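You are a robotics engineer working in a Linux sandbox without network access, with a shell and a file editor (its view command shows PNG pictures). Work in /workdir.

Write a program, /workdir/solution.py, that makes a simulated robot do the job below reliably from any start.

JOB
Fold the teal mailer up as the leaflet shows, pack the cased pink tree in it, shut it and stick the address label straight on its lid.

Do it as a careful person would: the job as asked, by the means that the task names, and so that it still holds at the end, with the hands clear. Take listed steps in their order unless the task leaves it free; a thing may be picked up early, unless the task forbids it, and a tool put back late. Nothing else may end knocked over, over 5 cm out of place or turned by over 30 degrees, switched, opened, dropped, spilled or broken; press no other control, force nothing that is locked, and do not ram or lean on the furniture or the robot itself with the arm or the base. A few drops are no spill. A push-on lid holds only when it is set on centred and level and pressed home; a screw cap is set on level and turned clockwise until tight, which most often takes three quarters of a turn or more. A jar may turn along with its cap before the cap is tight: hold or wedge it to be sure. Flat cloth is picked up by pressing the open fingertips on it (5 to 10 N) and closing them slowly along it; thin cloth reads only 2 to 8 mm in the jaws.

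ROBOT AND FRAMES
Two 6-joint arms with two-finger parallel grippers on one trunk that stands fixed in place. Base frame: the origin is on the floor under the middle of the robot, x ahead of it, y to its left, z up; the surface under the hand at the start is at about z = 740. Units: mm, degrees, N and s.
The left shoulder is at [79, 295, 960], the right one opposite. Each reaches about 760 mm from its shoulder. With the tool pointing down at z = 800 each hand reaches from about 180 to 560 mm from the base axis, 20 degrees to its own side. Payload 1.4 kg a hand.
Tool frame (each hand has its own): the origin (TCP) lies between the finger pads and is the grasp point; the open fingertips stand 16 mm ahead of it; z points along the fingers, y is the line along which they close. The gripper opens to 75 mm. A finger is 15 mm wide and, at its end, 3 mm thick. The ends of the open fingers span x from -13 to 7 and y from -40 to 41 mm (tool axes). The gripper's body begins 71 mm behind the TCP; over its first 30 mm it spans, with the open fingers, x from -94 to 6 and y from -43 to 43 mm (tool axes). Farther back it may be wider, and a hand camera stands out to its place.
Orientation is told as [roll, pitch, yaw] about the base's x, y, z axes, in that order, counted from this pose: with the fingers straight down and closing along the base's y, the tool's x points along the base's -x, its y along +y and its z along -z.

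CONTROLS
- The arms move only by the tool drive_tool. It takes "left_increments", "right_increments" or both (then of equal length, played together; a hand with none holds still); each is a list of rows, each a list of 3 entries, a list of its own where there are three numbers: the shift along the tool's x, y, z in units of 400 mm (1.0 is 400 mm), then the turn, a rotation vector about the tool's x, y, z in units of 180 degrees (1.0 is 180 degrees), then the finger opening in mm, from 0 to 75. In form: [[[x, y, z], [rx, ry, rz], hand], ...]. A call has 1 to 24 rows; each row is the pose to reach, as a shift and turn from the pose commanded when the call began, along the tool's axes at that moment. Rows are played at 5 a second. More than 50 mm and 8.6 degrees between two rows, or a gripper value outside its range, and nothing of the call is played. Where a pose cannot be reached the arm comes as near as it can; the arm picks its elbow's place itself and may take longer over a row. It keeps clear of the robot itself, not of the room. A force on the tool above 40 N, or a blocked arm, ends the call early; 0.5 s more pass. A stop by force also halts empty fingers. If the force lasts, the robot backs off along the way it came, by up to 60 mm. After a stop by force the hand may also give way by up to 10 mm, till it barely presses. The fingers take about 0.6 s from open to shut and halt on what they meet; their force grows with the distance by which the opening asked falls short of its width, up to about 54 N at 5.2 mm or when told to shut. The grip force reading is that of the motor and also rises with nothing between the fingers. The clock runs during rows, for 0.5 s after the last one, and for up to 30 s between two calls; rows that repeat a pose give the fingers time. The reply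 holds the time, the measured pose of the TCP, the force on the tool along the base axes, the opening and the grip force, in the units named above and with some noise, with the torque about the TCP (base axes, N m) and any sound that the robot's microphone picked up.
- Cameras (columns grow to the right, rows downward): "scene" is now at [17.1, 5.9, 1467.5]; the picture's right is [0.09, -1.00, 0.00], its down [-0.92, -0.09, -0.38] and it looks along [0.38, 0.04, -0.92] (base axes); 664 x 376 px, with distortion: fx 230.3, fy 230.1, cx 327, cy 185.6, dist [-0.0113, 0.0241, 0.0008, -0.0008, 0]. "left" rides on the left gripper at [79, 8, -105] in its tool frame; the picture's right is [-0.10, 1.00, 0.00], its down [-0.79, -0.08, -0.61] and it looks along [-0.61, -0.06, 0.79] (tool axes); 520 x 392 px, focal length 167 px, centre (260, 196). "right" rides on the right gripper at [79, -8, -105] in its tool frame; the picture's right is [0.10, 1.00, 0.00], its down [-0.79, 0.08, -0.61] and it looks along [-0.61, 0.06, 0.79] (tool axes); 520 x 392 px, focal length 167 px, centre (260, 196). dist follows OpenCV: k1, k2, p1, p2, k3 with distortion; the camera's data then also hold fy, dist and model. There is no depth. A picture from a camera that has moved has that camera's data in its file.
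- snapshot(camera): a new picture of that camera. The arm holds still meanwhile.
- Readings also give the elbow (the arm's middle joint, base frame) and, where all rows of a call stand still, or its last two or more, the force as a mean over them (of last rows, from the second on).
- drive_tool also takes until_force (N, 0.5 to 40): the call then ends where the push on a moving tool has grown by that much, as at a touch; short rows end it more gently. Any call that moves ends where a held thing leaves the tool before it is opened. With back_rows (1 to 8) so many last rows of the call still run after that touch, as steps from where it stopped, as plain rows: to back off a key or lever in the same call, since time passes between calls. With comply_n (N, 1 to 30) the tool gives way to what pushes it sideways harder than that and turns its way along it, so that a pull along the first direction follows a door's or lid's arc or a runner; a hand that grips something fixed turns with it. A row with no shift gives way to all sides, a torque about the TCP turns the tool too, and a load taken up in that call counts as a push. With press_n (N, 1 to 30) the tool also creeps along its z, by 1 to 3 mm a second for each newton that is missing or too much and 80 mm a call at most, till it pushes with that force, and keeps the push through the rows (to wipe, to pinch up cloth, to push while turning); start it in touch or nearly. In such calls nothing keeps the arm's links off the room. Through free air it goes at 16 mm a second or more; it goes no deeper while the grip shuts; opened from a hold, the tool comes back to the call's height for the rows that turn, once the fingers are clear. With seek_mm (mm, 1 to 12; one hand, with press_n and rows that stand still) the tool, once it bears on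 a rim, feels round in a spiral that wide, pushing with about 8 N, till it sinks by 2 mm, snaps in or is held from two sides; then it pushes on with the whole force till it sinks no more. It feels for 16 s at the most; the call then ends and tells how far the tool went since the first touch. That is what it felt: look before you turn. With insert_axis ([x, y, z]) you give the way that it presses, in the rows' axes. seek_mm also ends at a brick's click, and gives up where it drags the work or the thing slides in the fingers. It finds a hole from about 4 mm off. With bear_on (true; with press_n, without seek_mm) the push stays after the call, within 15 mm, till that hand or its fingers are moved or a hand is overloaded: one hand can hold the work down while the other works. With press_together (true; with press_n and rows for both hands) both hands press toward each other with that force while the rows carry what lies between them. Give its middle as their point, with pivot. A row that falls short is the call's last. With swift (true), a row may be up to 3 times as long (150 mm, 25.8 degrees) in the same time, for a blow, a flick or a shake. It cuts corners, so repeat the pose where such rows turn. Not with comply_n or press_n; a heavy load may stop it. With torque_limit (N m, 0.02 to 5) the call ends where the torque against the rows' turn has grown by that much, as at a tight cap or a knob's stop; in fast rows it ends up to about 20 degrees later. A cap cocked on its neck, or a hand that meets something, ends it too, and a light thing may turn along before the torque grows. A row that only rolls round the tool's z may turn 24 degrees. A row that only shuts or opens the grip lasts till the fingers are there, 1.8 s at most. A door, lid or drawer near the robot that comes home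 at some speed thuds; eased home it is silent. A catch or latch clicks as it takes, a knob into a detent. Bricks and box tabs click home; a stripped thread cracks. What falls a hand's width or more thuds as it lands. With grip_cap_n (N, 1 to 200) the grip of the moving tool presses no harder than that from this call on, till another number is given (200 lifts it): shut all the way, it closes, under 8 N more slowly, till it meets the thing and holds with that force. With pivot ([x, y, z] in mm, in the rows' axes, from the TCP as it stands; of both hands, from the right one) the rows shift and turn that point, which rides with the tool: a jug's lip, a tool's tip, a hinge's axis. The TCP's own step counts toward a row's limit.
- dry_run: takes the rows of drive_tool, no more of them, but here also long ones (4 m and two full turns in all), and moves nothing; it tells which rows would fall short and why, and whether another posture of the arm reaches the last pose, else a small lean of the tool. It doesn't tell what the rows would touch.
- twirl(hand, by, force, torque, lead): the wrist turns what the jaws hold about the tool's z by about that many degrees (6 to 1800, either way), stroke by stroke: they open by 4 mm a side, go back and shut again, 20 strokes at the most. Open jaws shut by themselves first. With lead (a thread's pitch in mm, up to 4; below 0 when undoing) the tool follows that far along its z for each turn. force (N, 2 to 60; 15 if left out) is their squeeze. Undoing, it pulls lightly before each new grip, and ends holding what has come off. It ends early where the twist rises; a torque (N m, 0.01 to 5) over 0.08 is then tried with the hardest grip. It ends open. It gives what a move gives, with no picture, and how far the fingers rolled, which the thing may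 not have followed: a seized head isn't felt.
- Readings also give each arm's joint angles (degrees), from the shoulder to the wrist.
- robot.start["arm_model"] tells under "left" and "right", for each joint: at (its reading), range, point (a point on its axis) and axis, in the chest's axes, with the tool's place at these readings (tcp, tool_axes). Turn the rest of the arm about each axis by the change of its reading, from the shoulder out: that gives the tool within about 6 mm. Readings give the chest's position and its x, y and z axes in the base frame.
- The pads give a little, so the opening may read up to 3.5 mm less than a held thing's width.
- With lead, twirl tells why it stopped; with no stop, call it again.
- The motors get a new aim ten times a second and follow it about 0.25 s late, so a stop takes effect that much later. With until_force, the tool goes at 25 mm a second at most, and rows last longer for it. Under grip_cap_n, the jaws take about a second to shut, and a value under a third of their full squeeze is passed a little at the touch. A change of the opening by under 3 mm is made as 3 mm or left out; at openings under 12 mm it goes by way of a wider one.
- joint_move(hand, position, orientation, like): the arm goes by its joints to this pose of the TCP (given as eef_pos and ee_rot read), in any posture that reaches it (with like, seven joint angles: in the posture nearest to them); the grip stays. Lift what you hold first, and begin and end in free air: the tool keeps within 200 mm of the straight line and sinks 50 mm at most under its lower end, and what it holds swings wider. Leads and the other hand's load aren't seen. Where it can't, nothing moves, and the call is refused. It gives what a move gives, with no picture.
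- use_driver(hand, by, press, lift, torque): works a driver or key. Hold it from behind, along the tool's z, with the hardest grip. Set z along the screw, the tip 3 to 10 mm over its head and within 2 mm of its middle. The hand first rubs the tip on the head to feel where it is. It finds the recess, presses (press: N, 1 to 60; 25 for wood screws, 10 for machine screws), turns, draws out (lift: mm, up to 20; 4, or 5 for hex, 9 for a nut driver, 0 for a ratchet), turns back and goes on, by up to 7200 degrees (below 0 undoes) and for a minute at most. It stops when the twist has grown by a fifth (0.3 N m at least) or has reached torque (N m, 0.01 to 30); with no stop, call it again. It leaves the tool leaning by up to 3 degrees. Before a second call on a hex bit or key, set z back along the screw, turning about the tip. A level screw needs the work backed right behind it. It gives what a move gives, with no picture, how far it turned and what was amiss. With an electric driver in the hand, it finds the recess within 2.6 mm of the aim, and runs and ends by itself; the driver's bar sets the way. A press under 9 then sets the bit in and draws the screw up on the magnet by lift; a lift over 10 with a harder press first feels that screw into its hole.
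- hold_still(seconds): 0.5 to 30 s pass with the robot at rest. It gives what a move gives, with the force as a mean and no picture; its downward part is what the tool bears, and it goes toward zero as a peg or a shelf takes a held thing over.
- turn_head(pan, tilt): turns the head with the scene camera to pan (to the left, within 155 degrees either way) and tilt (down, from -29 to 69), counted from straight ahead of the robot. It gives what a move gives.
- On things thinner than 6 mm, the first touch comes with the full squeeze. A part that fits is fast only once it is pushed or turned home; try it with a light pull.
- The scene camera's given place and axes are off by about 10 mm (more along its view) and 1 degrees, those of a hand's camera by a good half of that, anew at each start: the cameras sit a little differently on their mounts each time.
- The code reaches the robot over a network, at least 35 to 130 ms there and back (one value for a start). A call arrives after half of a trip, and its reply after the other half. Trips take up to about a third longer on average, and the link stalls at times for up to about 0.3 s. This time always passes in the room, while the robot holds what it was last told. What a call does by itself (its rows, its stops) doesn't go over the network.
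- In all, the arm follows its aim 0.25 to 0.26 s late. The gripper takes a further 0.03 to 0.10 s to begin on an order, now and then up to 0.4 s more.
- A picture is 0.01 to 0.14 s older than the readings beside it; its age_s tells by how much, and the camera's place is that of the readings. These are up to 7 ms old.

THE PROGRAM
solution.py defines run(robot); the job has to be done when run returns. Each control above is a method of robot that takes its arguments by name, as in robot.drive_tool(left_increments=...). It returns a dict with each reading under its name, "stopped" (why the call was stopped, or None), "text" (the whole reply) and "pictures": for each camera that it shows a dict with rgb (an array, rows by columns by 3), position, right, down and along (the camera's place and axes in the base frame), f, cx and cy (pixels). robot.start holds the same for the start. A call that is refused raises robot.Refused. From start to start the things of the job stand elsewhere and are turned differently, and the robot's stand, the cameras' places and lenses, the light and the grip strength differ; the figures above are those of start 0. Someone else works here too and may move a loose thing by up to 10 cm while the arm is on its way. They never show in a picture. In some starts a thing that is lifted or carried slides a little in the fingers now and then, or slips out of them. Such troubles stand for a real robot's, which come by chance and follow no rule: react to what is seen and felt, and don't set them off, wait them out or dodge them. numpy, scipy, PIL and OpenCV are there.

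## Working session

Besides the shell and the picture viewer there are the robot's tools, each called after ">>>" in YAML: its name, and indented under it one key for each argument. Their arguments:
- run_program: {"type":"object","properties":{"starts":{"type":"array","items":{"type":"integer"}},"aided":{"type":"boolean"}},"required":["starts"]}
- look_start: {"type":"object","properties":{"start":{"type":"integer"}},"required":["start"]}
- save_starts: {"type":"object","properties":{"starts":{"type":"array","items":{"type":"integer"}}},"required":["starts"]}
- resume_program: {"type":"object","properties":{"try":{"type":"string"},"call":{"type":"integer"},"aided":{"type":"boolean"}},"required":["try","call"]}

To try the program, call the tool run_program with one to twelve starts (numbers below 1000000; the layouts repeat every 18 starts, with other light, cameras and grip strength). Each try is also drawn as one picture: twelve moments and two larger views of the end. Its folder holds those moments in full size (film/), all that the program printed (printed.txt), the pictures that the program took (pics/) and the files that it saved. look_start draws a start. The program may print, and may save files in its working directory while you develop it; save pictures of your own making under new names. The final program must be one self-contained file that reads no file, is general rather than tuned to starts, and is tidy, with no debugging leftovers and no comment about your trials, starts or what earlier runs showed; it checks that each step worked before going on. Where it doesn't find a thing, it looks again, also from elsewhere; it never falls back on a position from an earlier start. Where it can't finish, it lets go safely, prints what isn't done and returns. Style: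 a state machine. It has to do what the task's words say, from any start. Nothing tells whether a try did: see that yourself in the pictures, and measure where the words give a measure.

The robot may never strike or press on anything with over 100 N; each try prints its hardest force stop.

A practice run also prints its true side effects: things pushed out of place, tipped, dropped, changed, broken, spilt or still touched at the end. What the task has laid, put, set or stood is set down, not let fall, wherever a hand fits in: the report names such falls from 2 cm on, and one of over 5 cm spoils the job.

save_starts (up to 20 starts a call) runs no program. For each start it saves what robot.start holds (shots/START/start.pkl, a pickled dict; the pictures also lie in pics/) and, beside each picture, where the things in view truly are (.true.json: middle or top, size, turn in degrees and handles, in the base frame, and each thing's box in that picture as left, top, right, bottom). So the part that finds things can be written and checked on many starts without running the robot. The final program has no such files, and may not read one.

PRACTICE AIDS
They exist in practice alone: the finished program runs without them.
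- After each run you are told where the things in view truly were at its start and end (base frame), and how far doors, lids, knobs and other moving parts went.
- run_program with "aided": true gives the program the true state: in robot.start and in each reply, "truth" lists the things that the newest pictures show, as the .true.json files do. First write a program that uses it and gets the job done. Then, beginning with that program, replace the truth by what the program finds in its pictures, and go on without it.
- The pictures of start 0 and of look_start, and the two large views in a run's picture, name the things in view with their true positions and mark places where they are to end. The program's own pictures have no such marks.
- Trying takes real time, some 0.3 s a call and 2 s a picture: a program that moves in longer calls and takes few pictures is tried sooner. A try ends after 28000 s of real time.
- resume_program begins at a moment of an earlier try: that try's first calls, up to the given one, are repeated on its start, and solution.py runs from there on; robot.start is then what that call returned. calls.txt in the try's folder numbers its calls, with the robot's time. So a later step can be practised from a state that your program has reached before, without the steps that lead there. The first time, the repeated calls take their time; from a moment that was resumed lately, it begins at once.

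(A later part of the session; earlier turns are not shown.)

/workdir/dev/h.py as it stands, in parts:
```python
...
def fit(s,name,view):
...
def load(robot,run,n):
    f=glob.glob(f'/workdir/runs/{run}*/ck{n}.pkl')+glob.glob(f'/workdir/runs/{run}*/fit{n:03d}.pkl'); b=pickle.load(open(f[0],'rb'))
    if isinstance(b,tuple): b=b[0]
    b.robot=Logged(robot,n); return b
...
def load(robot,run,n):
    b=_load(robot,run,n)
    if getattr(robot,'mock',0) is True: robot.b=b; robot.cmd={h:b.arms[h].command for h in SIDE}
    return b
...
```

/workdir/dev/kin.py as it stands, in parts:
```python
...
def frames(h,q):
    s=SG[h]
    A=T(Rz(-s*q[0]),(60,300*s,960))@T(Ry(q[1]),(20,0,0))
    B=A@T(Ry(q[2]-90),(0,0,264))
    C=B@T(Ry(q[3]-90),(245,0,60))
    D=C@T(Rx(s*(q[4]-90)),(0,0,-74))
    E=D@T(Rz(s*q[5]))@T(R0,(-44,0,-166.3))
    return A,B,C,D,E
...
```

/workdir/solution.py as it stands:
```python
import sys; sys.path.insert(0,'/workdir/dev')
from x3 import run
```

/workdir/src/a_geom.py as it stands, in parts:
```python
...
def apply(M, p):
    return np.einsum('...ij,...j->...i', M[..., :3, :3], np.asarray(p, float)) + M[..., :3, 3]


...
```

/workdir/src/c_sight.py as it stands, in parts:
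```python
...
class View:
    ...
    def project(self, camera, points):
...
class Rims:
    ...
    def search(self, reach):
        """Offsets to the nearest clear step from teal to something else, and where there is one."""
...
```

View /workdir/w/a.png

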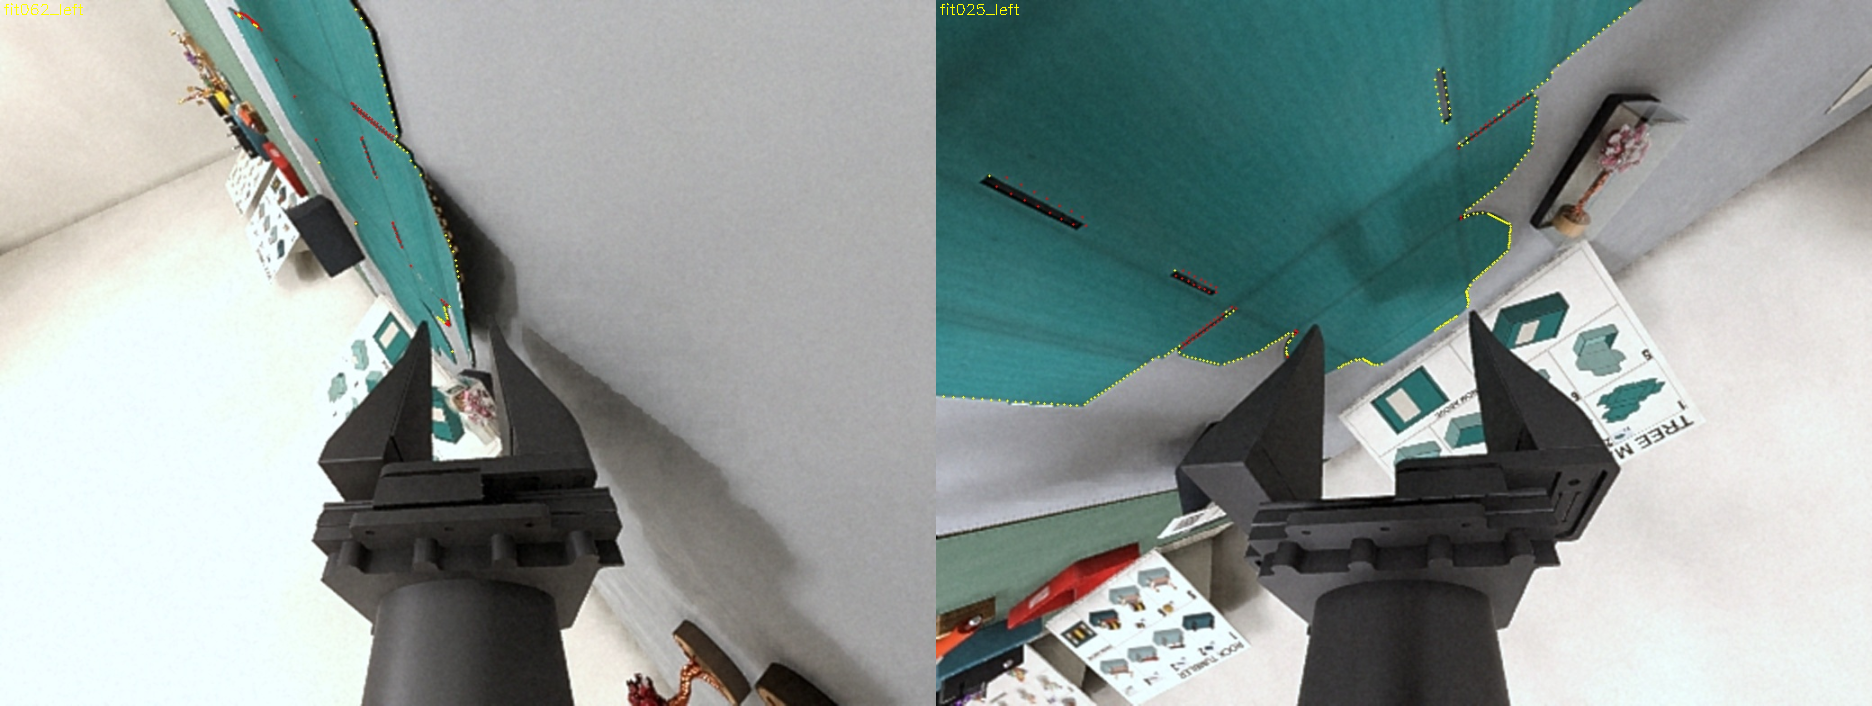

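```bash
cd /workdir/dev; cat > t12.py <<'E'
from h import *
import c_sight
# residuals of slot and outline samples on the flat blank
acc={}
for f in sorted(glob.glob('../runs/025_start8/fit*.pkl'))[1:]:
    b,n,v,_,_=pickle.load(open(f,'rb')); F=b.fit(n,v); R=F.rims
    off,found=R.search(np.full(len(R.panel),4.)); 
    loc=np.array([apply(inv(R.frames[i]),p) for i,p in zip(R.panel,R.points)])
    for p,o,ok,nn,u,P in zip(loc,off,found,R.normals,R.pixels,R.points):
        if ok and 17<abs(p[0])<44 and 77<abs(p[1])<83:
            ax=1 if min(abs(abs(p[1])-77.5),abs(abs(p[1])-82.5))<.01 else 0
            e=np.eye(3)[ax]*np.sign(p[ax]); sc=((v.project(R.camera,P+e*.1)-u)@nn)*10
            if abs(sc)>.7: acc.setdefault((ax,round(abs(p[ax]),1)),[]).append(o/sc)
for k,a in sorted(acc.items()): print(k,len(a),np.percentile(a,[25,50,75]))
E
python3 t12.py
```

```text
(0, np.float64(18.0)) 24 [0.3 0.7 0.8]
(0, np.float64(43.0)) 21 [-0.   0.3  0.5]
(1, np.float64(77.5)) 165 [0.5 0.7 1.9]
(1, np.float64(82.5)) 164 [0.1 0.5 1.5]
```

```bash
cd /workdir; ls -la . src dev runs | head -120; wc -l src/*.py dev/*.py
```

```text
.:
total 40
drwxr-xr-x  9 agent agent 4096 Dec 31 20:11 .
drwxr-xr-x 22 root  root  4096 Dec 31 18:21 ..
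drwxr-xr-x  3 agent agent 4096 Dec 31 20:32 dev
drwxr-xr-x  2 agent agent 4096 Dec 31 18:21 pics
drwxr-xr-x 31 agent agent 4096 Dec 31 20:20 runs
drwxr-xr-x 20 agent agent 4096 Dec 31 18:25 shots
-rw-r--r--  1 agent agent   65 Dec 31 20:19 solution.py
drwxr-xr-x  3 agent agent 4096 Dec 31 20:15 src
drwxr-xr-x  3 agent agent 4096 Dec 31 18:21 start0
drwxr-xr-x  2 agent agent 4096 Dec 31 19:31 w

dev:
total 132
drwxr-xr-x 3 agent agent 4096 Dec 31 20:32 .
drwxr-xr-x 9 agent agent 4096 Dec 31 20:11 ..
drwxr-xr-x 2 agent agent 4096 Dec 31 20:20 __pycache__
-rw-r--r-- 1 agent agent 1884 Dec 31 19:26 exp_calib.py
-rw-r--r-- 1 agent agent 5624 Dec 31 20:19 h.py
-rw-r--r-- 1 agent agent 2460 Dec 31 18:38 kin.py
-rw-r--r-- 1 agent agent 4681 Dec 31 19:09 lib0.py
-rwxr-xr-x 1 agent agent  274 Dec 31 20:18 m.sh
-rw-r--r-- 1 agent agent 6896 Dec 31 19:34 model.py
-rw-r--r-- 1 agent agent  764 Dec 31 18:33 mont.py
-rw-r--r-- 1 agent agent 7026 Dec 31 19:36 see.py
-rwxr-xr-x 1 agent agent  147 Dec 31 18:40 show.sh
-rw-r--r-- 1 agent agent 1018 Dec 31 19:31 t1.py
-rw-r--r-- 1 agent agent  858 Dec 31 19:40 t10.py
-rw-r--r-- 1 agent agent  966 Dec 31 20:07 t11.py
-rw-r--r-- 1 agent agent  803 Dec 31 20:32 t12.py
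-rw-r--r-- 1 agent agent 1134 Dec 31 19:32 t2.py
-rw-r--r-- 1 agent agent  437 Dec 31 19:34 t3.py
-rw-r--r-- 1 agent agent 1775 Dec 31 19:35 t4.py
-rw-r--r-- 1 agent agent  544 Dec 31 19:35 t5.py
-rw-r--r-- 1 agent agent 1046 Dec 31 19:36 t6.py
-rw-r--r-- 1 agent agent 3003 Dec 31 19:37 t7.py
-rw-r--r-- 1 agent agent 1193 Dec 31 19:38 t8.py
-rw-r--r-- 1 agent agent 2517 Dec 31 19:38 t9.py
-rw-r--r-- 1 agent agent  627 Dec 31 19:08 top.py
-rw-r--r-- 1 agent agent 1813 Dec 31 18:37 vis0.py
-rw-r--r-- 1 agent agent 1148 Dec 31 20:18 x1.py
-rw-r--r-- 1 agent agent 1550 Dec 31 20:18 x2.py
-rw-r--r-- 1 agent agent  930 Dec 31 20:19 x3.py

runs:
total 124
drwxr-xr-x 31 agent agent 4096 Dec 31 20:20 .
drwxr-xr-x  9 agent agent 4096 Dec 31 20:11 ..
drwxr-xr-x  3 agent agent 4096 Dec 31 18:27 002_start14
drwxr-xr-x  4 agent agent 4096 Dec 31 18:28 003_start8
drwxr-xr-x  4 agent agent 4096 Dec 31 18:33 004_start8
drwxr-xr-x  4 agent agent 4096 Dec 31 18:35 005_start8
drwxr-xr-x  4 agent agent 4096 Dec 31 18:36 006_start8
drwxr-xr-x  4 agent agent 4096 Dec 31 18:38 007_start8
drwxr-xr-x  4 agent agent 4096 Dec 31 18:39 008_start8
drwxr-xr-x  4 agent agent 4096 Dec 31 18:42 009_start8
drwxr-xr-x  4 agent agent 4096 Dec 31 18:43 010_start8
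drwxr-xr-x  4 agent agent 4096 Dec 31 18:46 011_start8
drwxr-xr-x  4 agent agent 4096 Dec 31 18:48 012_start8
drwxr-xr-x  4 agent agent 4096 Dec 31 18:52 013_start8
drwxr-xr-x  4 agent agent 4096 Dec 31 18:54 014_start8
drwxr-xr-x  4 agent agent 4096 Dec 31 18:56 015_start8
drwxr-xr-x  4 agent agent 4096 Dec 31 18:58 016_start6
drwxr-xr-x  4 agent agent 4096 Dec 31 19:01 017_start6
drwxr-xr-x  3 agent agent 4096 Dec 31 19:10 018_start6
drwxr-xr-x  4 agent agent 4096 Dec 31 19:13 019_start6
drwxr-xr-x  3 agent agent 4096 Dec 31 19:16 020_start6
drwxr-xr-x  4 agent agent 4096 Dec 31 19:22 021_start8
drwxr-xr-x  4 agent agent 4096 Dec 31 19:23 022_start10
drwxr-xr-x  4 agent agent 4096 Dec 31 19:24 022_start8
drwxr-xr-x  4 agent agent 4096 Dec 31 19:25 023_start8
drwxr-xr-x  4 agent agent 4096 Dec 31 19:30 024_start10
drwxr-xr-x  4 agent agent 4096 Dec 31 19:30 024_start8
drwxr-xr-x  4 agent agent 4096 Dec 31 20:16 025_start8
drwxr-xr-x  3 agent agent 4096 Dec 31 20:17 026_start8
drwxr-xr-x  4 agent agent 4096 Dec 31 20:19 027_start8
drwxr-xr-x  4 agent agent 4096 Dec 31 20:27 028_start8

src:
total 64
drwxr-xr-x 3 agent agent  4096 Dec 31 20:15 .
drwxr-xr-x 9 agent agent  4096 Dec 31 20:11 ..
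drwxr-xr-x 2 agent agent  4096 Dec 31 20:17 __pycache__
-rw-r--r-- 1 agent agent  7302 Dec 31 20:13 a_geom.py
-rw-r--r-- 1 agent agent  4840 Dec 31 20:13 b_mailer.py
-rw-r--r-- 1 agent agent 13336 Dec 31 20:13 c_sight.py
-rw-r--r-- 1 agent agent  4257 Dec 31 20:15 d_belief.py
-rw-r--r-- 1 agent agent 12194 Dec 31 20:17 e_body.py
  198 src/a_geom.py
  100 src/b_mailer.py
  253 src/c_sight.py
   96 src/d_belief.py
  250 src/e_body.py
   36 dev/exp_calib.py
   97 dev/h.py
   59 dev/kin.py
   88 dev/lib0.py
  109 dev/model.py
   15 dev/mont.py
  118 dev/see.py
   21 dev/t1.py
   18 dev/t10.py
   17 dev/t11.py
   14 dev/t12.py
   20 dev/t2.py
    9 dev/t3.py
   30 dev/t4.py
   11 dev/t5.py
   22 dev/t6.py
   42 dev/t7.py
   20 dev/t8.py
   34 dev/t9.py
   16 dev/top.py
   34 dev/vis0.py
   22 dev/x1.py
   26 dev/x2.py
   17 dev/x3.py
 1792 total
```

```bash
cd /workdir; cat src/a_geom.py src/b_mailer.py
```

```text
import numpy as np
from scipy.spatial.transform import Rotation

# ---------------------------------------------------------------------------
# Poses: 4 x 4 matrices in mm and degrees; every function takes stacks of them
# ---------------------------------------------------------------------------

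TABLE = 740.0
DOWN = np.diag([-1.0, 1.0, -1.0, 1.0])


def vec(*parts):
    return np.stack(np.broadcast_arrays(*parts), -1).astype(float)


def norm(v):
    return np.linalg.norm(v, axis=-1)


def unit(v):
    return v / np.maximum(norm(v), 1e-9)[..., None]


def sind(a):
    return np.sin(np.radians(a))


def cosd(a):
    return np.cos(np.radians(a))


def atand(y, x):
    return np.degrees(np.arctan2(y, x))


def wrap(a, period=360):
    return (a + period / 2) % period - period / 2


def shift(*p):
    p = np.asarray(p[0], float) if len(p) == 1 else vec(*p)
    M = np.tile(np.eye(4), p.shape[:-1] + (1, 1))
    M[..., :3, 3] = p
    return M


def spin(*v):
    """Turn by a rotation vector."""
    v = np.asarray(v[0], float) if len(v) == 1 else vec(*v)
    M = shift(0 * v)
    R = Rotation.from_rotvec(np.radians(v).reshape(-1, 3)).as_matrix()
    M[..., :3, :3] = R.reshape(v.shape + (3,))
    return M


def rotvec(M):
    v = Rotation.from_matrix(M[..., :3, :3].reshape(-1, 3, 3)).as_rotvec(degrees=True)
    return v.reshape(M.shape[:-2] + (3,))


def nudge(d, about=(0, 0, 0)):
    """Shift by d[:3] and turn by d[3:6] about a point."""
    return shift(d[..., :3] + about) @ spin(d[..., 3:6]) @ shift(-np.asarray(about, float))


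def inv(M):
    return np.linalg.inv(M)


def apply(M, p):
    return np.einsum('...ij,...j->...i', M[..., :3, :3], np.asarray(p, float)) + M[..., :3, 3]


def carry(M, points):
    """Every point by every pose."""
    return points @ np.swapaxes(M[..., :3, :3], -1, -2) + M[..., None, :3, 3]


def blend(A, B, t):
    t = np.asarray(t, float)[..., None]
    return shift(t * (B[:3, 3] - A[:3, 3])) @ A @ spin(t * rotvec(inv(A) @ B))


def on_table(x, y, yaw):
    return shift(x, y, TABLE) @ spin(0, 0, yaw)


def spot(M):
    """x, y and yaw of a pose."""
    return vec(M[..., 0, 3], M[..., 1, 3], atand(M[..., 1, 0], M[..., 0, 0]))


# ---------------------------------------------------------------------------
# The arms
# ---------------------------------------------------------------------------

SIDE = {'left': 1, 'right': -1}
HAND = {1: 'left', -1: 'right'}
OTHER = {'left': 'right', 'right': 'left'}
Q_MIN = np.array([-148, -88, 2, -88, 2, -118.0])
Q_MAX = np.array([173, 118, 175, 88, 178, 118.0])
STIFFNESS = np.array([75, 70, 80, 22, 17, 12.0])        # N m / rad of the motors
FLEX = np.array([0, 0.05, 0.06, 0.15, 0.3, 0.1])        # degrees / N m behind the encoders
FRICTION = np.array([0.08, 0.25, 0.18, 0.1, 0.12, 0.1])  # degrees that a joint trails
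MASSES = [(1.2, (0, 0, 140)), (1.0, (130, 0, 50)), (0.45, (20, 0, -50)), (0.4, (0, 0, -30)),
          (0.55, (-35, 0, -75))]
UPPER_ARM, FOREARM, FOREARM_RISE = 264.0, np.hypot(245, 60), atand(60, 245)
WRIST_CENTRE = np.array([-44, 0, -166.3])


def shoulder(hand):
    return np.array([60, 300 * SIDE[hand], 960.0])


def links(hand, q):
    """Frames of the upper arm, the forearm, the two wrist links and the tool."""
    s, q = SIDE[hand], np.moveaxis(q, -1, 0)
    upper = shift(shoulder(hand)) @ spin(0, 0, -s * q[0]) @ shift(20, 0, 0) @ spin(0, q[1], 0)
    fore = upper @ shift(0, 0, UPPER_ARM) @ spin(0, q[2] - 90, 0)
    wrist = fore @ shift(245, 0, 60) @ spin(0, q[3] - 90, 0)
    yoke = wrist @ shift(0, 0, -74) @ spin(s * (q[4] - 90), 0, 0)
    return upper, fore, wrist, yoke, yoke @ spin(0, 0, s * q[5]) @ DOWN @ shift(-WRIST_CENTRE)


def forward(hand, q):
    return links(hand, q)[-1]


def inverse(hand, M):
    """Joint angles for a tool pose; far outside their range where there are none."""
    w = apply(M, WRIST_CENTRE) - shoulder(hand)
    heading = atand(w[..., 1], w[..., 0])
    R = spin(0, 0, -heading) @ M @ DOWN
    pitch, twist = atand(R[..., 0, 2], R[..., 2, 2]), atand(R[..., 1, 0], R[..., 1, 1])
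    roll = -np.degrees(np.arcsin(np.clip(R[..., 1, 2], -1, 1)))
    out, up = norm(w[..., :2]) - 20 + 74 * sind(pitch), w[..., 2] + 74 * cosd(pitch)
    span = np.hypot(out, up)
    k = (UPPER_ARM ** 2 + span ** 2 - FOREARM ** 2) / (2 * UPPER_ARM * span)
    lift = atand(out, up) - np.degrees(np.arccos(np.clip(k, -1, 1)))
    droop = FOREARM_RISE - atand(up - UPPER_ARM * cosd(lift), out - UPPER_ARM * sind(lift))
    elbow = droop - lift + 90 - 500 * np.maximum(k - 1, 0)
    s = SIDE[hand]
    return vec(-s * heading, lift, elbow, pitch - droop + 90, 90 + s * roll, s * twist)


def joint_margin(q):
    """Degrees to the nearest joint limit; a stretched elbow counts as one."""
    stretch = (q[..., 2] - FOREARM_RISE - 12) / 2
    return np.minimum(np.minimum(q - Q_MIN, Q_MAX - q).min(-1), stretch)


def levers(hand, q, point, count=6):
    """Metres that a point moves per radian of each joint."""
    s = SIDE[hand]
    F = links(hand, q)
    axes = [np.array([0, 0, -s]), F[0][..., :3, 1], F[1][..., :3, 1], F[2][..., :3, 1],
            s * F[3][..., :3, 0], s * F[3][..., :3, 2]]
    origins = [shoulder(hand)] + [F[i][..., :3, 3] for i in (0, 1, 2, 3, 3)]
    return np.stack([np.cross(a, point - o) * (i < count) / 1000
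                     for i, (a, o) in enumerate(zip(axes, origins))], -2)


def weight_torque(hand, q):
    return sum(9.81 * mass * levers(hand, q, apply(F, centre), i + 2)[..., 2]
               for i, (F, (mass, centre)) in enumerate(zip(links(hand, q), MASSES)))


# Points of the tool: the middle of the shut fingertips and their two corners.
TIP, HEEL, TOE = np.array([-1, 0, 16.0]), np.array([5, 0, 16.0]), np.array([-7, 0, 16.0])


def posed(point, yaw=0, pitch=0, roll=0, at=TIP):
    """Tool pose with its point `at` on `point`. Unturned, the fingers point down and close along y
    with the camera toward -x; pitch leans the hand toward +x and roll toward -y."""
    return shift(point) @ spin(0, 0, yaw) @ spin(roll, 0, 0) @ spin(0, pitch, 0) @ DOWN @ shift(-at)


FINGER_BALLS = np.array([(x, y, z, r) for z, y, r, xs in (
    (13, 0, 3.5, (3, -5)), (5, 0, 4.5, (2, -7, -14)), (-6, 1, 6, (1, -10, -21)),
    (-19, 3, 8, (0, -14, -27)), (-34, 6, 10, (-2, -20, -37)), (-52, 11, 13, (-4, -24, -44, -64)))
    for x in xs], float)
BODY_BALLS = np.array(
    [(x, y, -74, 15) for x in (-6, -31, -56, -81) for y in (-31, -10, 10, 31)]
    + [(-82, 0, -93, 17)] + [(-44, 0, z, 33) for z in (-105, -135, -165)]
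    + [(x, 0, -113, 13) for x in (0, 20, 40, 60)] + [(86, 0, -114, 25)], float)
ARM_BALLS = [np.array([(0, 0, z, 48) for z in (50, 100, 155, 210, 264)], float),
             np.array([(x, 0, 57, 42) for x in (10, 60, 110, 160, 205)], float),
             np.array([(5, 0, -8, 48), (45, 0, -74, 35), (78, 0, -74, 35)], float)]
FINGERS = 2 * len(FINGER_BALLS)


def arm_balls(hand, q, gap):
    """Centres and radii of balls that cover an arm, the fingers first."""
    F = links(hand, q)
    parts = [(F[-1] @ shift(0, s * np.asarray(gap) / 2, 0), FINGER_BALLS * (1, s, 1, 1)) for s in (1, -1)]
    parts += [(F[-1], BODY_BALLS), *zip(F, ARM_BALLS)]
    return (np.concatenate([carry(M, balls[:, :3]) for M, balls in parts], -2),
            np.concatenate([balls[:, 3] for _, balls in parts]))
import cv2
from a_geom import *

# ---------------------------------------------------------------------------
# The mailer. Its frame lies on the table under the middle of its bottom, x toward the lid.
# ---------------------------------------------------------------------------

CARD = 2.6


class Panel:
    """A flat piece of card that turns about a crease on its parent; angles count from flat."""

    def __init__(self, name, parent, pivot, axis, outline, holes=()):
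        self.name, self.parent = name, parent
        self.pivot, self.axis = np.array([*pivot, CARD / 2]), np.array([*axis, 0.0])
        self.rings = [np.array(ring, float) for ring in (outline, *holes)]
        hull = cv2.convexHull(self.rings[0].astype(np.float32))[:, 0].astype(float)
        step = unit(np.roll(hull, -1, 0) - hull)
        normal = np.c_[step[:, 1], -step[:, 0]]
        self.sides = np.c_[normal, 0 * hull[:, 0], -(normal * hull).sum(1)]
        self.planes = np.vstack([(0, 0, 1, -CARD), (0, 0, -1, 0), self.sides])
        self.corners = np.c_[hull, np.full(len(hull), CARD / 2)]


def cut_blank():
    def both(half):
        return half + [(x, -y) for x, y in half[::-1]]

    def arc(x, y, r, angles):
        return [(x + r * cosd(a), y + r * sind(a)) for a in angles]

    slots = [[(a * 18, b * 77.5), (a * 43, b * 77.5), (a * 43, b * 82.5), (a * 18, b * 82.5)]
             for a in (1, -1) for b in (1, -1)]
    notch, round_end = arc(-116.6, 0, 11, (15, 40, 65, 90)), arc(265.5, 54, 17, (90, 67, 45, 22, 0))
    panels = [
        Panel('bottom', None, (0, 0), (0, 0), both([(-59, 88), (59, 88)]), slots),
        Panel('front', 'bottom', (-59, 0), (0, 1), both(notch + [(-116.6, 84.7), (-59, 84.7)])),
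        Panel('back', 'bottom', (59, 0), (0, -1), both([(59, 84.7), (117, 84.7)])),
        Panel('lid', 'back', (117, 0), (0, -1), both([(117, 76.5), (231.5, 76.5)])),
        Panel('tuck', 'lid', (231.5, 0), (0, -1), both([(231.5, 71)] + round_end))]
    ear = [(61.9, 84.7), (61.9, 134), (65.5, 138.1), (98, 138.1), (107.8, 123), (111.8, 112), (114.5, 84.7)]
    wing = [(119, 76.5), (121.7, 87.5), (126.3, 95), (131.5, 100.8), (168, 124.9), (207.6, 124.7), (224.6, 76.5)]
    for side, s in SIDE.items():
        for name, parent, crease, outline in (
                ('front ear', 'front', 84.7, [(-x, y) for x, y in ear]),
                ('back ear', 'back', 84.7, ear),
                ('outer', 'bottom', 88.2, [(-59.2, 88), (-59.2, 145.5), (59.2, 145.5), (59.2, 88)]),
                ('top', f'{side} outer', 146.1, [(-55.3, 145.5), (-55.3, 152.5), (55.3, 152.5), (55.3, 145.5)]),
                ('inner', f'{side} top', 153, [(-55.3, 152.5), (-52.5, 208.5), (52.5, 208.5), (55.3, 152.5)]),
                ('wing', 'lid', 76.5, wing)):
            panels.append(Panel(f'{side} {name}', parent, (0, s * crease), (s, 0),
                                [(x, s * y) for x, y in outline]))
    return panels


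PANELS = cut_blank()
INDEX = {panel.name: i for i, panel in enumerate(PANELS)}
RIDES_ON = np.eye(len(PANELS), dtype=bool)
for _i, _panel in enumerate(PANELS[1:], 1):
    RIDES_ON[_i] |= RIDES_ON[INDEX[_panel.parent]]


def folded(folds):
    """Poses of all panels, each from its place in the flat blank, for these crease angles."""
    own = (shift([p.pivot for p in PANELS]) @ spin(np.array([p.axis for p in PANELS]) * folds[:, None])
           @ shift([-p.pivot for p in PANELS]))
    for i, panel in enumerate(PANELS[1:], 1):
        own[i] = own[INDEX[panel.parent]] @ own[i]
    return own


def card_distance(frames, points):
    """Distance from points to each panel, the panels first."""
    result = []
    for panel, M in zip(PANELS, inv(frames)):
        local = apply(M, points)
        beside = (local @ panel.sides[:, :3].T + panel.sides[:, 3]).max(-1)
        above = abs(local[..., 2] - CARD / 2) - CARD / 2
        result.append(np.hypot(np.maximum(beside, 0), np.maximum(above, 0)))
    return np.array(result)


def rim_samples(step=3.0):
    """Points along the rims of the panels, with their outward normals, panels and rings."""
    rows = []
    for i, panel in enumerate(PANELS):
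        for r, ring in enumerate(panel.rings):
            ends = np.roll(ring, -1, 0)
            outward = np.sign((ring[:, 0] * ends[:, 1] - ring[:, 1] * ends[:, 0]).sum()) * (-1 if r else 1)
            for a, b in zip(ring, ends):
                length, t = norm(b - a), unit(b - a)
                count = max(1, int((length - 2) / step))
                for d in (np.arange(count) + 0.5) / count * max(length - 2, 0) + min(1, length / 2):
                    rows.append((*(a + t * d), 0, outward * t[1], -outward * t[0], 0, i, r))
    rows = np.array(rows)
    return rows[:, :3], rows[:, 3:6], rows[:, 6].astype(int), rows[:, 7] > 0


RIM, RIM_NORMAL, RIM_PANEL, RIM_IN_SLOT = rim_samples()
```

```bash
cd /workdir; cat src/c_sight.py src/d_belief.py
```

```text
from scipy.optimize import least_squares
from b_mailer import *

# ---------------------------------------------------------------------------
# Pictures
# ---------------------------------------------------------------------------


class View:
    """A picture with its lens, the pose given for its camera, and its colours balanced."""

    def __init__(self, picture):
        self.given = shift(picture['position'])
        self.given[:3, :3] = np.c_[picture['right'], picture['down'], picture['along']]
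        self.focal = np.array([picture['f'], picture.get('fy', picture['f'])])
        self.centre = np.array([picture['cx'], picture['cy']])
        self.lens = picture.get('dist', (0, 0, 0, 0, 0))
        rgb = np.asarray(picture['rgb'], np.float32)
        self.size = np.array(rgb.shape[1::-1])
        top, spread = rgb.max(2), np.ptp(rgb, axis=2)
        grey = rgb[(spread < 0.3 * top) & (top > 70) & (top < 240)]
        if len(grey) > 2000:
            rgb = rgb / np.median(grey / grey.mean(1, keepdims=True), 0)
        self.rgb, self.light = rgb, rgb.mean(2)
        self.teal = rgb[..., 1:].mean(2) - rgb[..., 0]

    def project(self, camera, points):
        p = apply(inv(camera), points)
        x, y = np.moveaxis(p[..., :2] / np.maximum(p[..., 2:], 1e-3), -1, 0)
        k1, k2, p1, p2, k3 = self.lens
        r = np.minimum(x * x + y * y, 4)
        k = 1 + k1 * r + k2 * r * r + k3 * r ** 3
        return self.centre + self.focal * vec(x * k + 2 * p1 * x * y + p2 * (r + 2 * x * x),
                                              y * k + 2 * p2 * x * y + p1 * (r + 2 * y * y))

    def shows(self, pixels, border=3):
        return ((pixels > border) & (pixels < self.size - 1 - border)).all(-1)

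    def across(self, camera, points, tangents, outward):
        """Pixels of points on a rim, and the rim's outward normals in the picture."""
        u = self.project(camera, points)
        t = unit(self.project(camera, points + 0.1 * tangents) - u)
        n = vec(t[:, 1], -t[:, 0])
        scale = 10 * ((self.project(camera, points + 0.1 * outward) - u) * n).sum(1)
        return u, n * np.sign(scale)[:, None], np.maximum(abs(scale), 1e-3)


def sample(image, pixels):
    pixels = np.clip(pixels, -1e4, 1e4).astype(np.float32)
    return cv2.remap(image, pixels[..., 0], pixels[..., 1], cv2.INTER_LINEAR, borderMode=cv2.BORDER_REPLICATE)


def profiles(image, pixels, normals, offsets):
    """The image along each normal, smoothed along the rim."""
    line = pixels[:, None] + normals[:, None] * offsets[:, None]
    side = vec(-normals[:, 1], normals[:, 0])[:, None]
    return sum(sample(image, line + k * side) for k in (-1, 0, 1)) / 3


def fall(profile):
    """How much a profile of half-pixel steps drops at each of them."""
    drop = np.zeros_like(profile)
    drop[:, 2:-2] = (profile[:, :-4] + profile[:, 1:-3] - profile[:, 3:-1] - profile[:, 4:]) / 2
    return drop


def peak(values, best, offsets):
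    rows, best = np.arange(len(best)), best.clip(1, len(offsets) - 2)
    a, b, c = (values[rows, best + k] for k in (-1, 0, 1))
    return offsets[best] + np.clip(0.25 * (a - c) / np.minimum(a - 2 * b + c, -1e-6), -0.5, 0.5)


# ---------------------------------------------------------------------------
# Where a hand's camera sits, from the outline of its fingers
# ---------------------------------------------------------------------------

FINGER_BACK = np.array([(-53, 23), (-44, 19.5), (-32, 14.7), (-20, 9.7), (-10, 6), (-2, 4.8), (5, 3.6),
                        (12, 2.4), (16, 1.7)]).T
FINGER_SLOPE = np.array([(-32, -43.6), (-20, -35.5), (-10, -29.5), (0, -23), (8, -17.1), (14, -10.6)]).T


def finger_outline(gap):
    """Points on the fingers' outline as the camera sees it, with tangents and outward directions."""
    rows, half = [], 0.52 * gap
    for s in (1, -1):
        for z in np.arange(14, -50, -2.0):
            below, here, above = np.interp([z - 0.5, z, z + 0.5], *FINGER_BACK)
            rows.append([(6 + (16 - z) / 64, s * (half + here), z), (0, s * (below - above), -1), (0, s, 0)])
        rows += 6 * [[(6, s * (half + 0.85), 16), (0, 1, 0), (0, 0, 1)]]
        if gap > 60:
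            rows += [[(np.interp(z, *FINGER_SLOPE), s * half, z), (-1, 0, -1), (-1, 0, 0)]
                     for z in np.arange(10, -30, -2.0)]
            rows += [[(x, s * (half + 23), -62), (1, 0, 0), (0, 0, -1)] for x in np.arange(4, -15, -2.0)]
    return np.array(rows, float).transpose(1, 0, 2)


def fit_mount(nominal, shots):
    """The camera's true pose on the tool, and the share of the outline that agrees with it."""
    def attempt(d):
        for reach in (12, 8, 5, 3, 2, 2):
            offsets, found = np.arange(-reach - 2, reach + 2.1, 0.5), []
            for view, gap in shots:
                points, tangents, outward = finger_outline(gap)
                u, n, _ = view.across(nominal @ nudge(d), points, tangents, outward)
                rise = -fall(profiles(view.light, u, n, offsets))
                edge = u + n * peak(rise, rise.argmax(1), offsets)[:, None]
                found.append((view, points, edge, n, rise.max(1) > 20))

            def misses(d):
                return np.concatenate([np.where(seen, ((view.project(nominal @ nudge(d), p) - edge) * n).sum(1), 9)
                                       for view, p, edge, n, seen in found])

            d = least_squares(lambda d: np.r_[misses(d), d[3:] / 0.4], d, loss='cauchy',
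                              f_scale=max(0.3, reach / 8), max_nfev=12).x
        return np.mean(abs(misses(d)) < 0.7), nominal @ nudge(d)

    share, mount = max((attempt(np.array([0, 0, z, 0, 0, 0.0])) for z in (-12, 0, 12)), key=lambda a: a[0])
    return mount, share


# ---------------------------------------------------------------------------
# Fitting the mailer's rims to a picture
# ---------------------------------------------------------------------------

def ray_entry(planes, eye, rays):
    """Where rays enter a convex body, in ray lengths (inf for a miss), and by which plane."""
    slope = rays @ planes[:, :3].T
    t = -(planes[:, 3] + planes[:, :3] @ eye) / np.where(slope == 0, 1e-12, slope)
    inward, leave = np.where(slope < 0, t, -np.inf), np.where(slope >= 0, t, np.inf).min(1)
    enter = inward.max(1)
    return np.where((enter < leave) & (leave > 0), enter, np.inf), inward.argmax(1)


def first_card(frames, eye, points):
    """Along rays through points: distance (1 at the point), the panel met, and if by a face."""
    depth, which, face = np.full(len(points), np.inf), np.full(len(points), -1), np.zeros(len(points), bool)
    for i, (panel, M) in enumerate(zip(PANELS, frames)):
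        t, plane = ray_entry(panel.planes, apply(inv(M), eye), (points - eye) @ M[:3, :3])
        nearer = t < depth
        depth[nearer], which[nearer], face[nearer] = t[nearer], i, plane[nearer] < 2
    return depth, which, face


def behind_balls(eye, points, centres, radii):
    rays, offsets = unit(points - eye), centres - eye
    outside = norm(offsets) > radii + 8
    offsets, radii = offsets[outside], radii[outside]
    along = rays @ offsets.T
    return ((along > 0) & (along < norm(points - eye)[:, None] + radii)
            & (norm(offsets) ** 2 - along ** 2 < (radii + 2) ** 2)).any(1)


class Rims:
    """The rims of teal faces that a camera, posed in the mailer's frame, ought to show."""

    def __init__(self, view, camera, folds, balls):
        self.view, self.camera, self.frames = view, camera, folded(folds)
        eye = camera[:3, 3]
        height = (apply(inv(self.frames), eye)[:, 2] - CARD / 2)[RIM_PANEL]
        M = self.frames[RIM_PANEL]
        points = apply(M, RIM + vec(0, 0, CARD * (height > 0)))
        outward = np.einsum('nij,nj->ni', M[:, :3, :3], RIM_NORMAL)
        u, n, scale = view.across(camera, points, np.cross(M[:, :3, 2], outward), outward)
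        k = np.flatnonzero(view.shows(u) & (apply(inv(camera), points)[:, 2] > 20) & (scale > 0.16)
                           & (abs(height) > 0.12 * norm(points - eye)))
        k = k[~behind_balls(eye, points[k], *balls)]
        step = outward[k] / scale[k, None]
        _, inner, inner_face = first_card(self.frames, eye, points[k] - 2.2 * step)
        depth, _, outer_face = first_card(self.frames, eye, points[k] + 1.1 * step)
        k = k[(inner == RIM_PANEL[k]) & inner_face & (~outer_face | RIM_IN_SLOT[k]) & (depth > 0.97)]
        self.points, self.pixels, self.normals, self.panel = points[k], u[k], n[k], RIM_PANEL[k]

    def jacobian(self, about):
        """Pixels that each sample moves outward as the camera is nudged and the creases turn."""
        slope = vec(*[100 * ((self.view.project(self.camera, self.points + 0.01 * e) - self.pixels)
                             * self.normals).sum(1) for e in np.eye(3)])
        J = np.c_[-slope, -np.radians(np.cross(self.points - about, slope)), np.zeros((len(slope), len(PANELS)))]
        for i, (panel, M) in enumerate(zip(PANELS, self.frames)):
            moment = np.cross(self.points - apply(M, panel.pivot), slope)
            J[:, 6 + i] = np.radians(moment @ (M[:3, :3] @ panel.axis)) * RIDES_ON[self.panel, i]
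        return J

    def search(self, reach):
        """Offsets to the nearest clear step from teal to something else, and where there is one."""
        offsets = np.arange(-np.ceil(reach.max()) - 4, np.ceil(reach.max()) + 4.1, 0.5)
        teal, light = (profiles(image, self.pixels, self.normals, offsets)
                       for image in (self.view.teal, self.view.light))
        drop, inside = fall(teal), np.roll(teal, 4, 1)
        outside = np.minimum(np.roll(teal, -2, 1), np.roll(teal, -4, 1))
        step = ((drop >= np.roll(drop, 1, 1)) & (drop > np.roll(drop, -1, 1)) & (drop > 0.15 * inside)
                & (inside > np.maximum(0.4 * np.roll(light, 4, 1), 8)) & (outside < 0.62 * inside)
                & (abs(offsets) <= reach[:, None]))
        score = step * np.minimum(2 * drop / np.maximum(inside, 1), 1) * np.exp(-1.4 * (offsets / reach[:, None]) ** 2)
        return peak(drop, score.argmax(1), offsets), score.max(1) > 0


class Fit:
    """The change of the camera's pose and of the crease angles that best explains a picture."""

    def __init__(self, view, camera, folds, prior, about, hiders, rounds=9):
        self.change, self.spread, self.share = np.zeros(len(prior)), prior, 0.0
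        self.rims, self.agrees = None, np.zeros(0, bool)
        change, doubt, known = np.zeros(len(prior)), prior, inv(prior)
        for _ in range(rounds):
            moved = nudge(change, about)
            rims = Rims(view, moved @ camera, folds + change[6:], hiders(moved))
            if len(rims.panel) < 10:
                return
            J = rims.jacobian(about + change[:3])
            reach = np.clip(2.5 * np.sqrt(np.einsum('ni,ij,nj->n', J, doubt, J)), 2, 45)
            offset, found = rims.search(reach)
            step = np.zeros(len(prior))
            for narrow in (0.6, 0.36, 0.24, 0.15, 0.12, 0.12):
                width = np.maximum(reach * narrow, 0.6)
                weight = found / (1 + ((offset - J @ step) / width) ** 2) ** 2 / (4 * width ** 2)
                information = (J.T * weight) @ J + known
                step = np.linalg.solve(information, (J.T * weight) @ offset - known @ change)
            change = change + step
            doubt = 3 * inv(information) + 0.3 * doubt
        self.change, self.spread, self.rims = change, inv(information), rims
        self.agrees = found & (abs(offset - J @ step) < 1.2)
        self.share = self.agrees.mean()

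    def support(self, name):
        """How many rim samples of a panel agree with the picture, and how many ought to."""
        own = self.rims.panel == INDEX[name] if self.rims else np.zeros(0, bool)
        return int(self.agrees[own].sum()), int(own.sum())


def top_view(view, camera, image, cells, height=TABLE):
    """An image laid flat on a level plane, and where the picture covers it."""
    pixels = view.project(camera, vec(cells[..., 0], cells[..., 1], height))
    return sample(image, pixels), view.shows(pixels, 1)


def find_blank(view, camera, hidden):
    """Pose of the flat blank: its outline is tried at every place and turn on a top view."""
    cell = 5.0
    cells = vec(*np.meshgrid(np.arange(-150, 1000, cell), np.arange(-650, 650, cell), indexing='ij'))
    share, covered = top_view(view, camera, view.teal / np.maximum(view.light, 20), cells)
    unseen = ~covered | hidden(vec(cells[..., 0], cells[..., 1], TABLE).reshape(-1, 3)).reshape(covered.shape)
    evidence = np.where(unseen, 0, np.where(share > 0.4, 1, -1)).astype(np.float32)
    best = (-np.inf, None)
    for yaw in range(-180, 180, 2):
        stencil = np.zeros((131, 131), np.uint8)
        for panel in PANELS:
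            corners = carry(spin(0, 0, yaw), panel.corners)[:, 1::-1] / cell + 65
            cv2.fillConvexPoly(stencil, np.rint(16 * corners).astype(np.int32), 1, shift=4)
        stencil = 2.0 * stencil - cv2.dilate(stencil, np.ones((7, 7), np.uint8))
        score = cv2.matchTemplate(evidence, stencil.astype(np.float32), cv2.TM_CCORR) / abs(stencil).sum()
        i, j = np.unravel_index(score.argmax(), score.shape)
        best = max(best, (score[i, j], on_table(*cells[i + 65, j + 65], yaw)), key=lambda b: b[0])
    return best
from c_sight import *

# ---------------------------------------------------------------------------
# What is believed about the arms, the cameras and the mailer: one Kalman filter
# ---------------------------------------------------------------------------

PLATE = np.array([(1, 0, 0, -165), (-1, 0, 0, -80), (0, 1, 0, -410), (0, -1, 0, -410), (0, 0, 1, -852),
                  (0, 0, -1, 785)], float)   # the plate that carries both arms


class Belief:
    JOINTS = {'left': slice(0, 6), 'right': slice(6, 12)}
    SEAT = {'left': slice(12, 18), 'right': slice(18, 24)}
    STAND, SCENE, BOX, FOLDS = slice(24, 30), slice(30, 36), slice(36, 42), slice(42, 42 + len(PANELS))

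    def __init__(self):
        sigma = np.r_[2 * [1.5, 1.5, 1.5, 2, 2, 2], 2 * [1.5, 1.5, 1.5, 0.3, 0.3, 0.3], 5, 5, 5, 0.5, 0.7, 0.5,
                      10, 10, 14, 1, 1, 1, 20, 20, 0.1, 0.03, 0.03, 4, np.full(len(PANELS), 0.2)]
        self.x, self.P = np.zeros(len(sigma)), np.diag(sigma ** 2)
        self.x[self.STAND][4] = -0.6
        self.anchor = on_table(0, 0, 0)

    def seat(self, hand, x):
        return nudge(x[..., self.STAND], (60, 0, 960)) @ nudge(x[..., self.SEAT[hand]], shoulder(hand))

    def links_at(self, hand, q, load, x=None):
        """The angles that the links truly have at the readings q."""
        x = self.x if x is None else x
        return q + x[..., self.JOINTS[hand]] - FLEX * (weight_torque(hand, q) + load)

    def tool(self, hand, q, load=0, x=None):
        x = self.x if x is None else x
        return self.seat(hand, x) @ forward(hand, self.links_at(hand, q, load, x))

    def joints(self, hand, M):
        """The readings at which the unloaded tool truly has the pose M."""
        q = inverse(hand, inv(self.seat(hand, self.x)) @ M) - self.x[self.JOINTS[hand]]
        return q + FLEX * weight_torque(hand, q)

    def balls(self, hand, q, gap, load=0):
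        centres, radii = arm_balls(hand, self.links_at(hand, q, load), gap)
        return apply(self.seat(hand, self.x), centres), radii

    def scene(self, given, x=None):
        return given @ nudge((self.x if x is None else x)[..., self.SCENE])

    def box_at(self, x):
        return self.anchor @ nudge(x[..., self.BOX])

    @property
    def box(self):
        return self.box_at(self.x)

    @property
    def folds(self):
        return self.x[self.FOLDS]

    def fold(self, name):
        return self.folds[INDEX[name]]

    def reset(self, index, value, sigma):
        self.x[index], self.P[index, :], self.P[:, index] = value, 0, 0
        self.P[index, index] = np.square(sigma)

    def expect_fold(self, name, angle, sigma):
        self.reset(self.FOLDS.start + INDEX[name], angle, sigma)

    def expect_box(self, pose=None, slide=0.0, turn=0.0, tilt=0.05):
        """The mailer may have moved on the table, to about this pose."""
        self.anchor = on_table(*spot(self.box if pose is None else pose))
        index = self.BOX.start + np.arange(6)
        self.x[index] = 0
        self.P[index, index] += np.square([slide, slide, 0, 0, 0, turn])
        self.reset(index[2:5], 0, [0.1 + tilt, tilt, tilt])

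    def fit(self, view, camera_at, balls, riding, noise):
        """Fit the mailer to a picture. camera_at(x) is the camera's pose for states x;
        balls hide things, and those marked riding move with the camera."""
        states = self.x + 1e-3 * np.vstack([0 * self.x, np.eye(len(self.x))])
        cameras = inv(self.box_at(states)) @ camera_at(states)
        about = apply(cameras[0], (0, 0, 120))
        moves = cameras[1:] @ inv(cameras[0])
        H = np.c_[1e3 * (apply(moves, about) - about), 1e3 * rotvec(moves), np.eye(len(self.x))[:, self.FOLDS]].T
        prior = H @ self.P @ H.T + np.diag(np.r_[noise, np.full(len(PANELS), 0.2)] ** 2)
        centres = apply(inv(self.box), balls[0])

        def hiders(moved):
            return np.where(riding[:, None], apply(moved, centres), centres), balls[1]

        fit = Fit(view, cameras[0], self.folds, prior, about, hiders)
        fit.gain, fit.prior = self.P @ H.T @ inv(prior), prior
        return fit

    def accept(self, fit):
        self.x = self.x + fit.gain @ fit.change
        self.P = self.P - fit.gain @ (fit.prior - fit.spread) @ fit.gain.T
```

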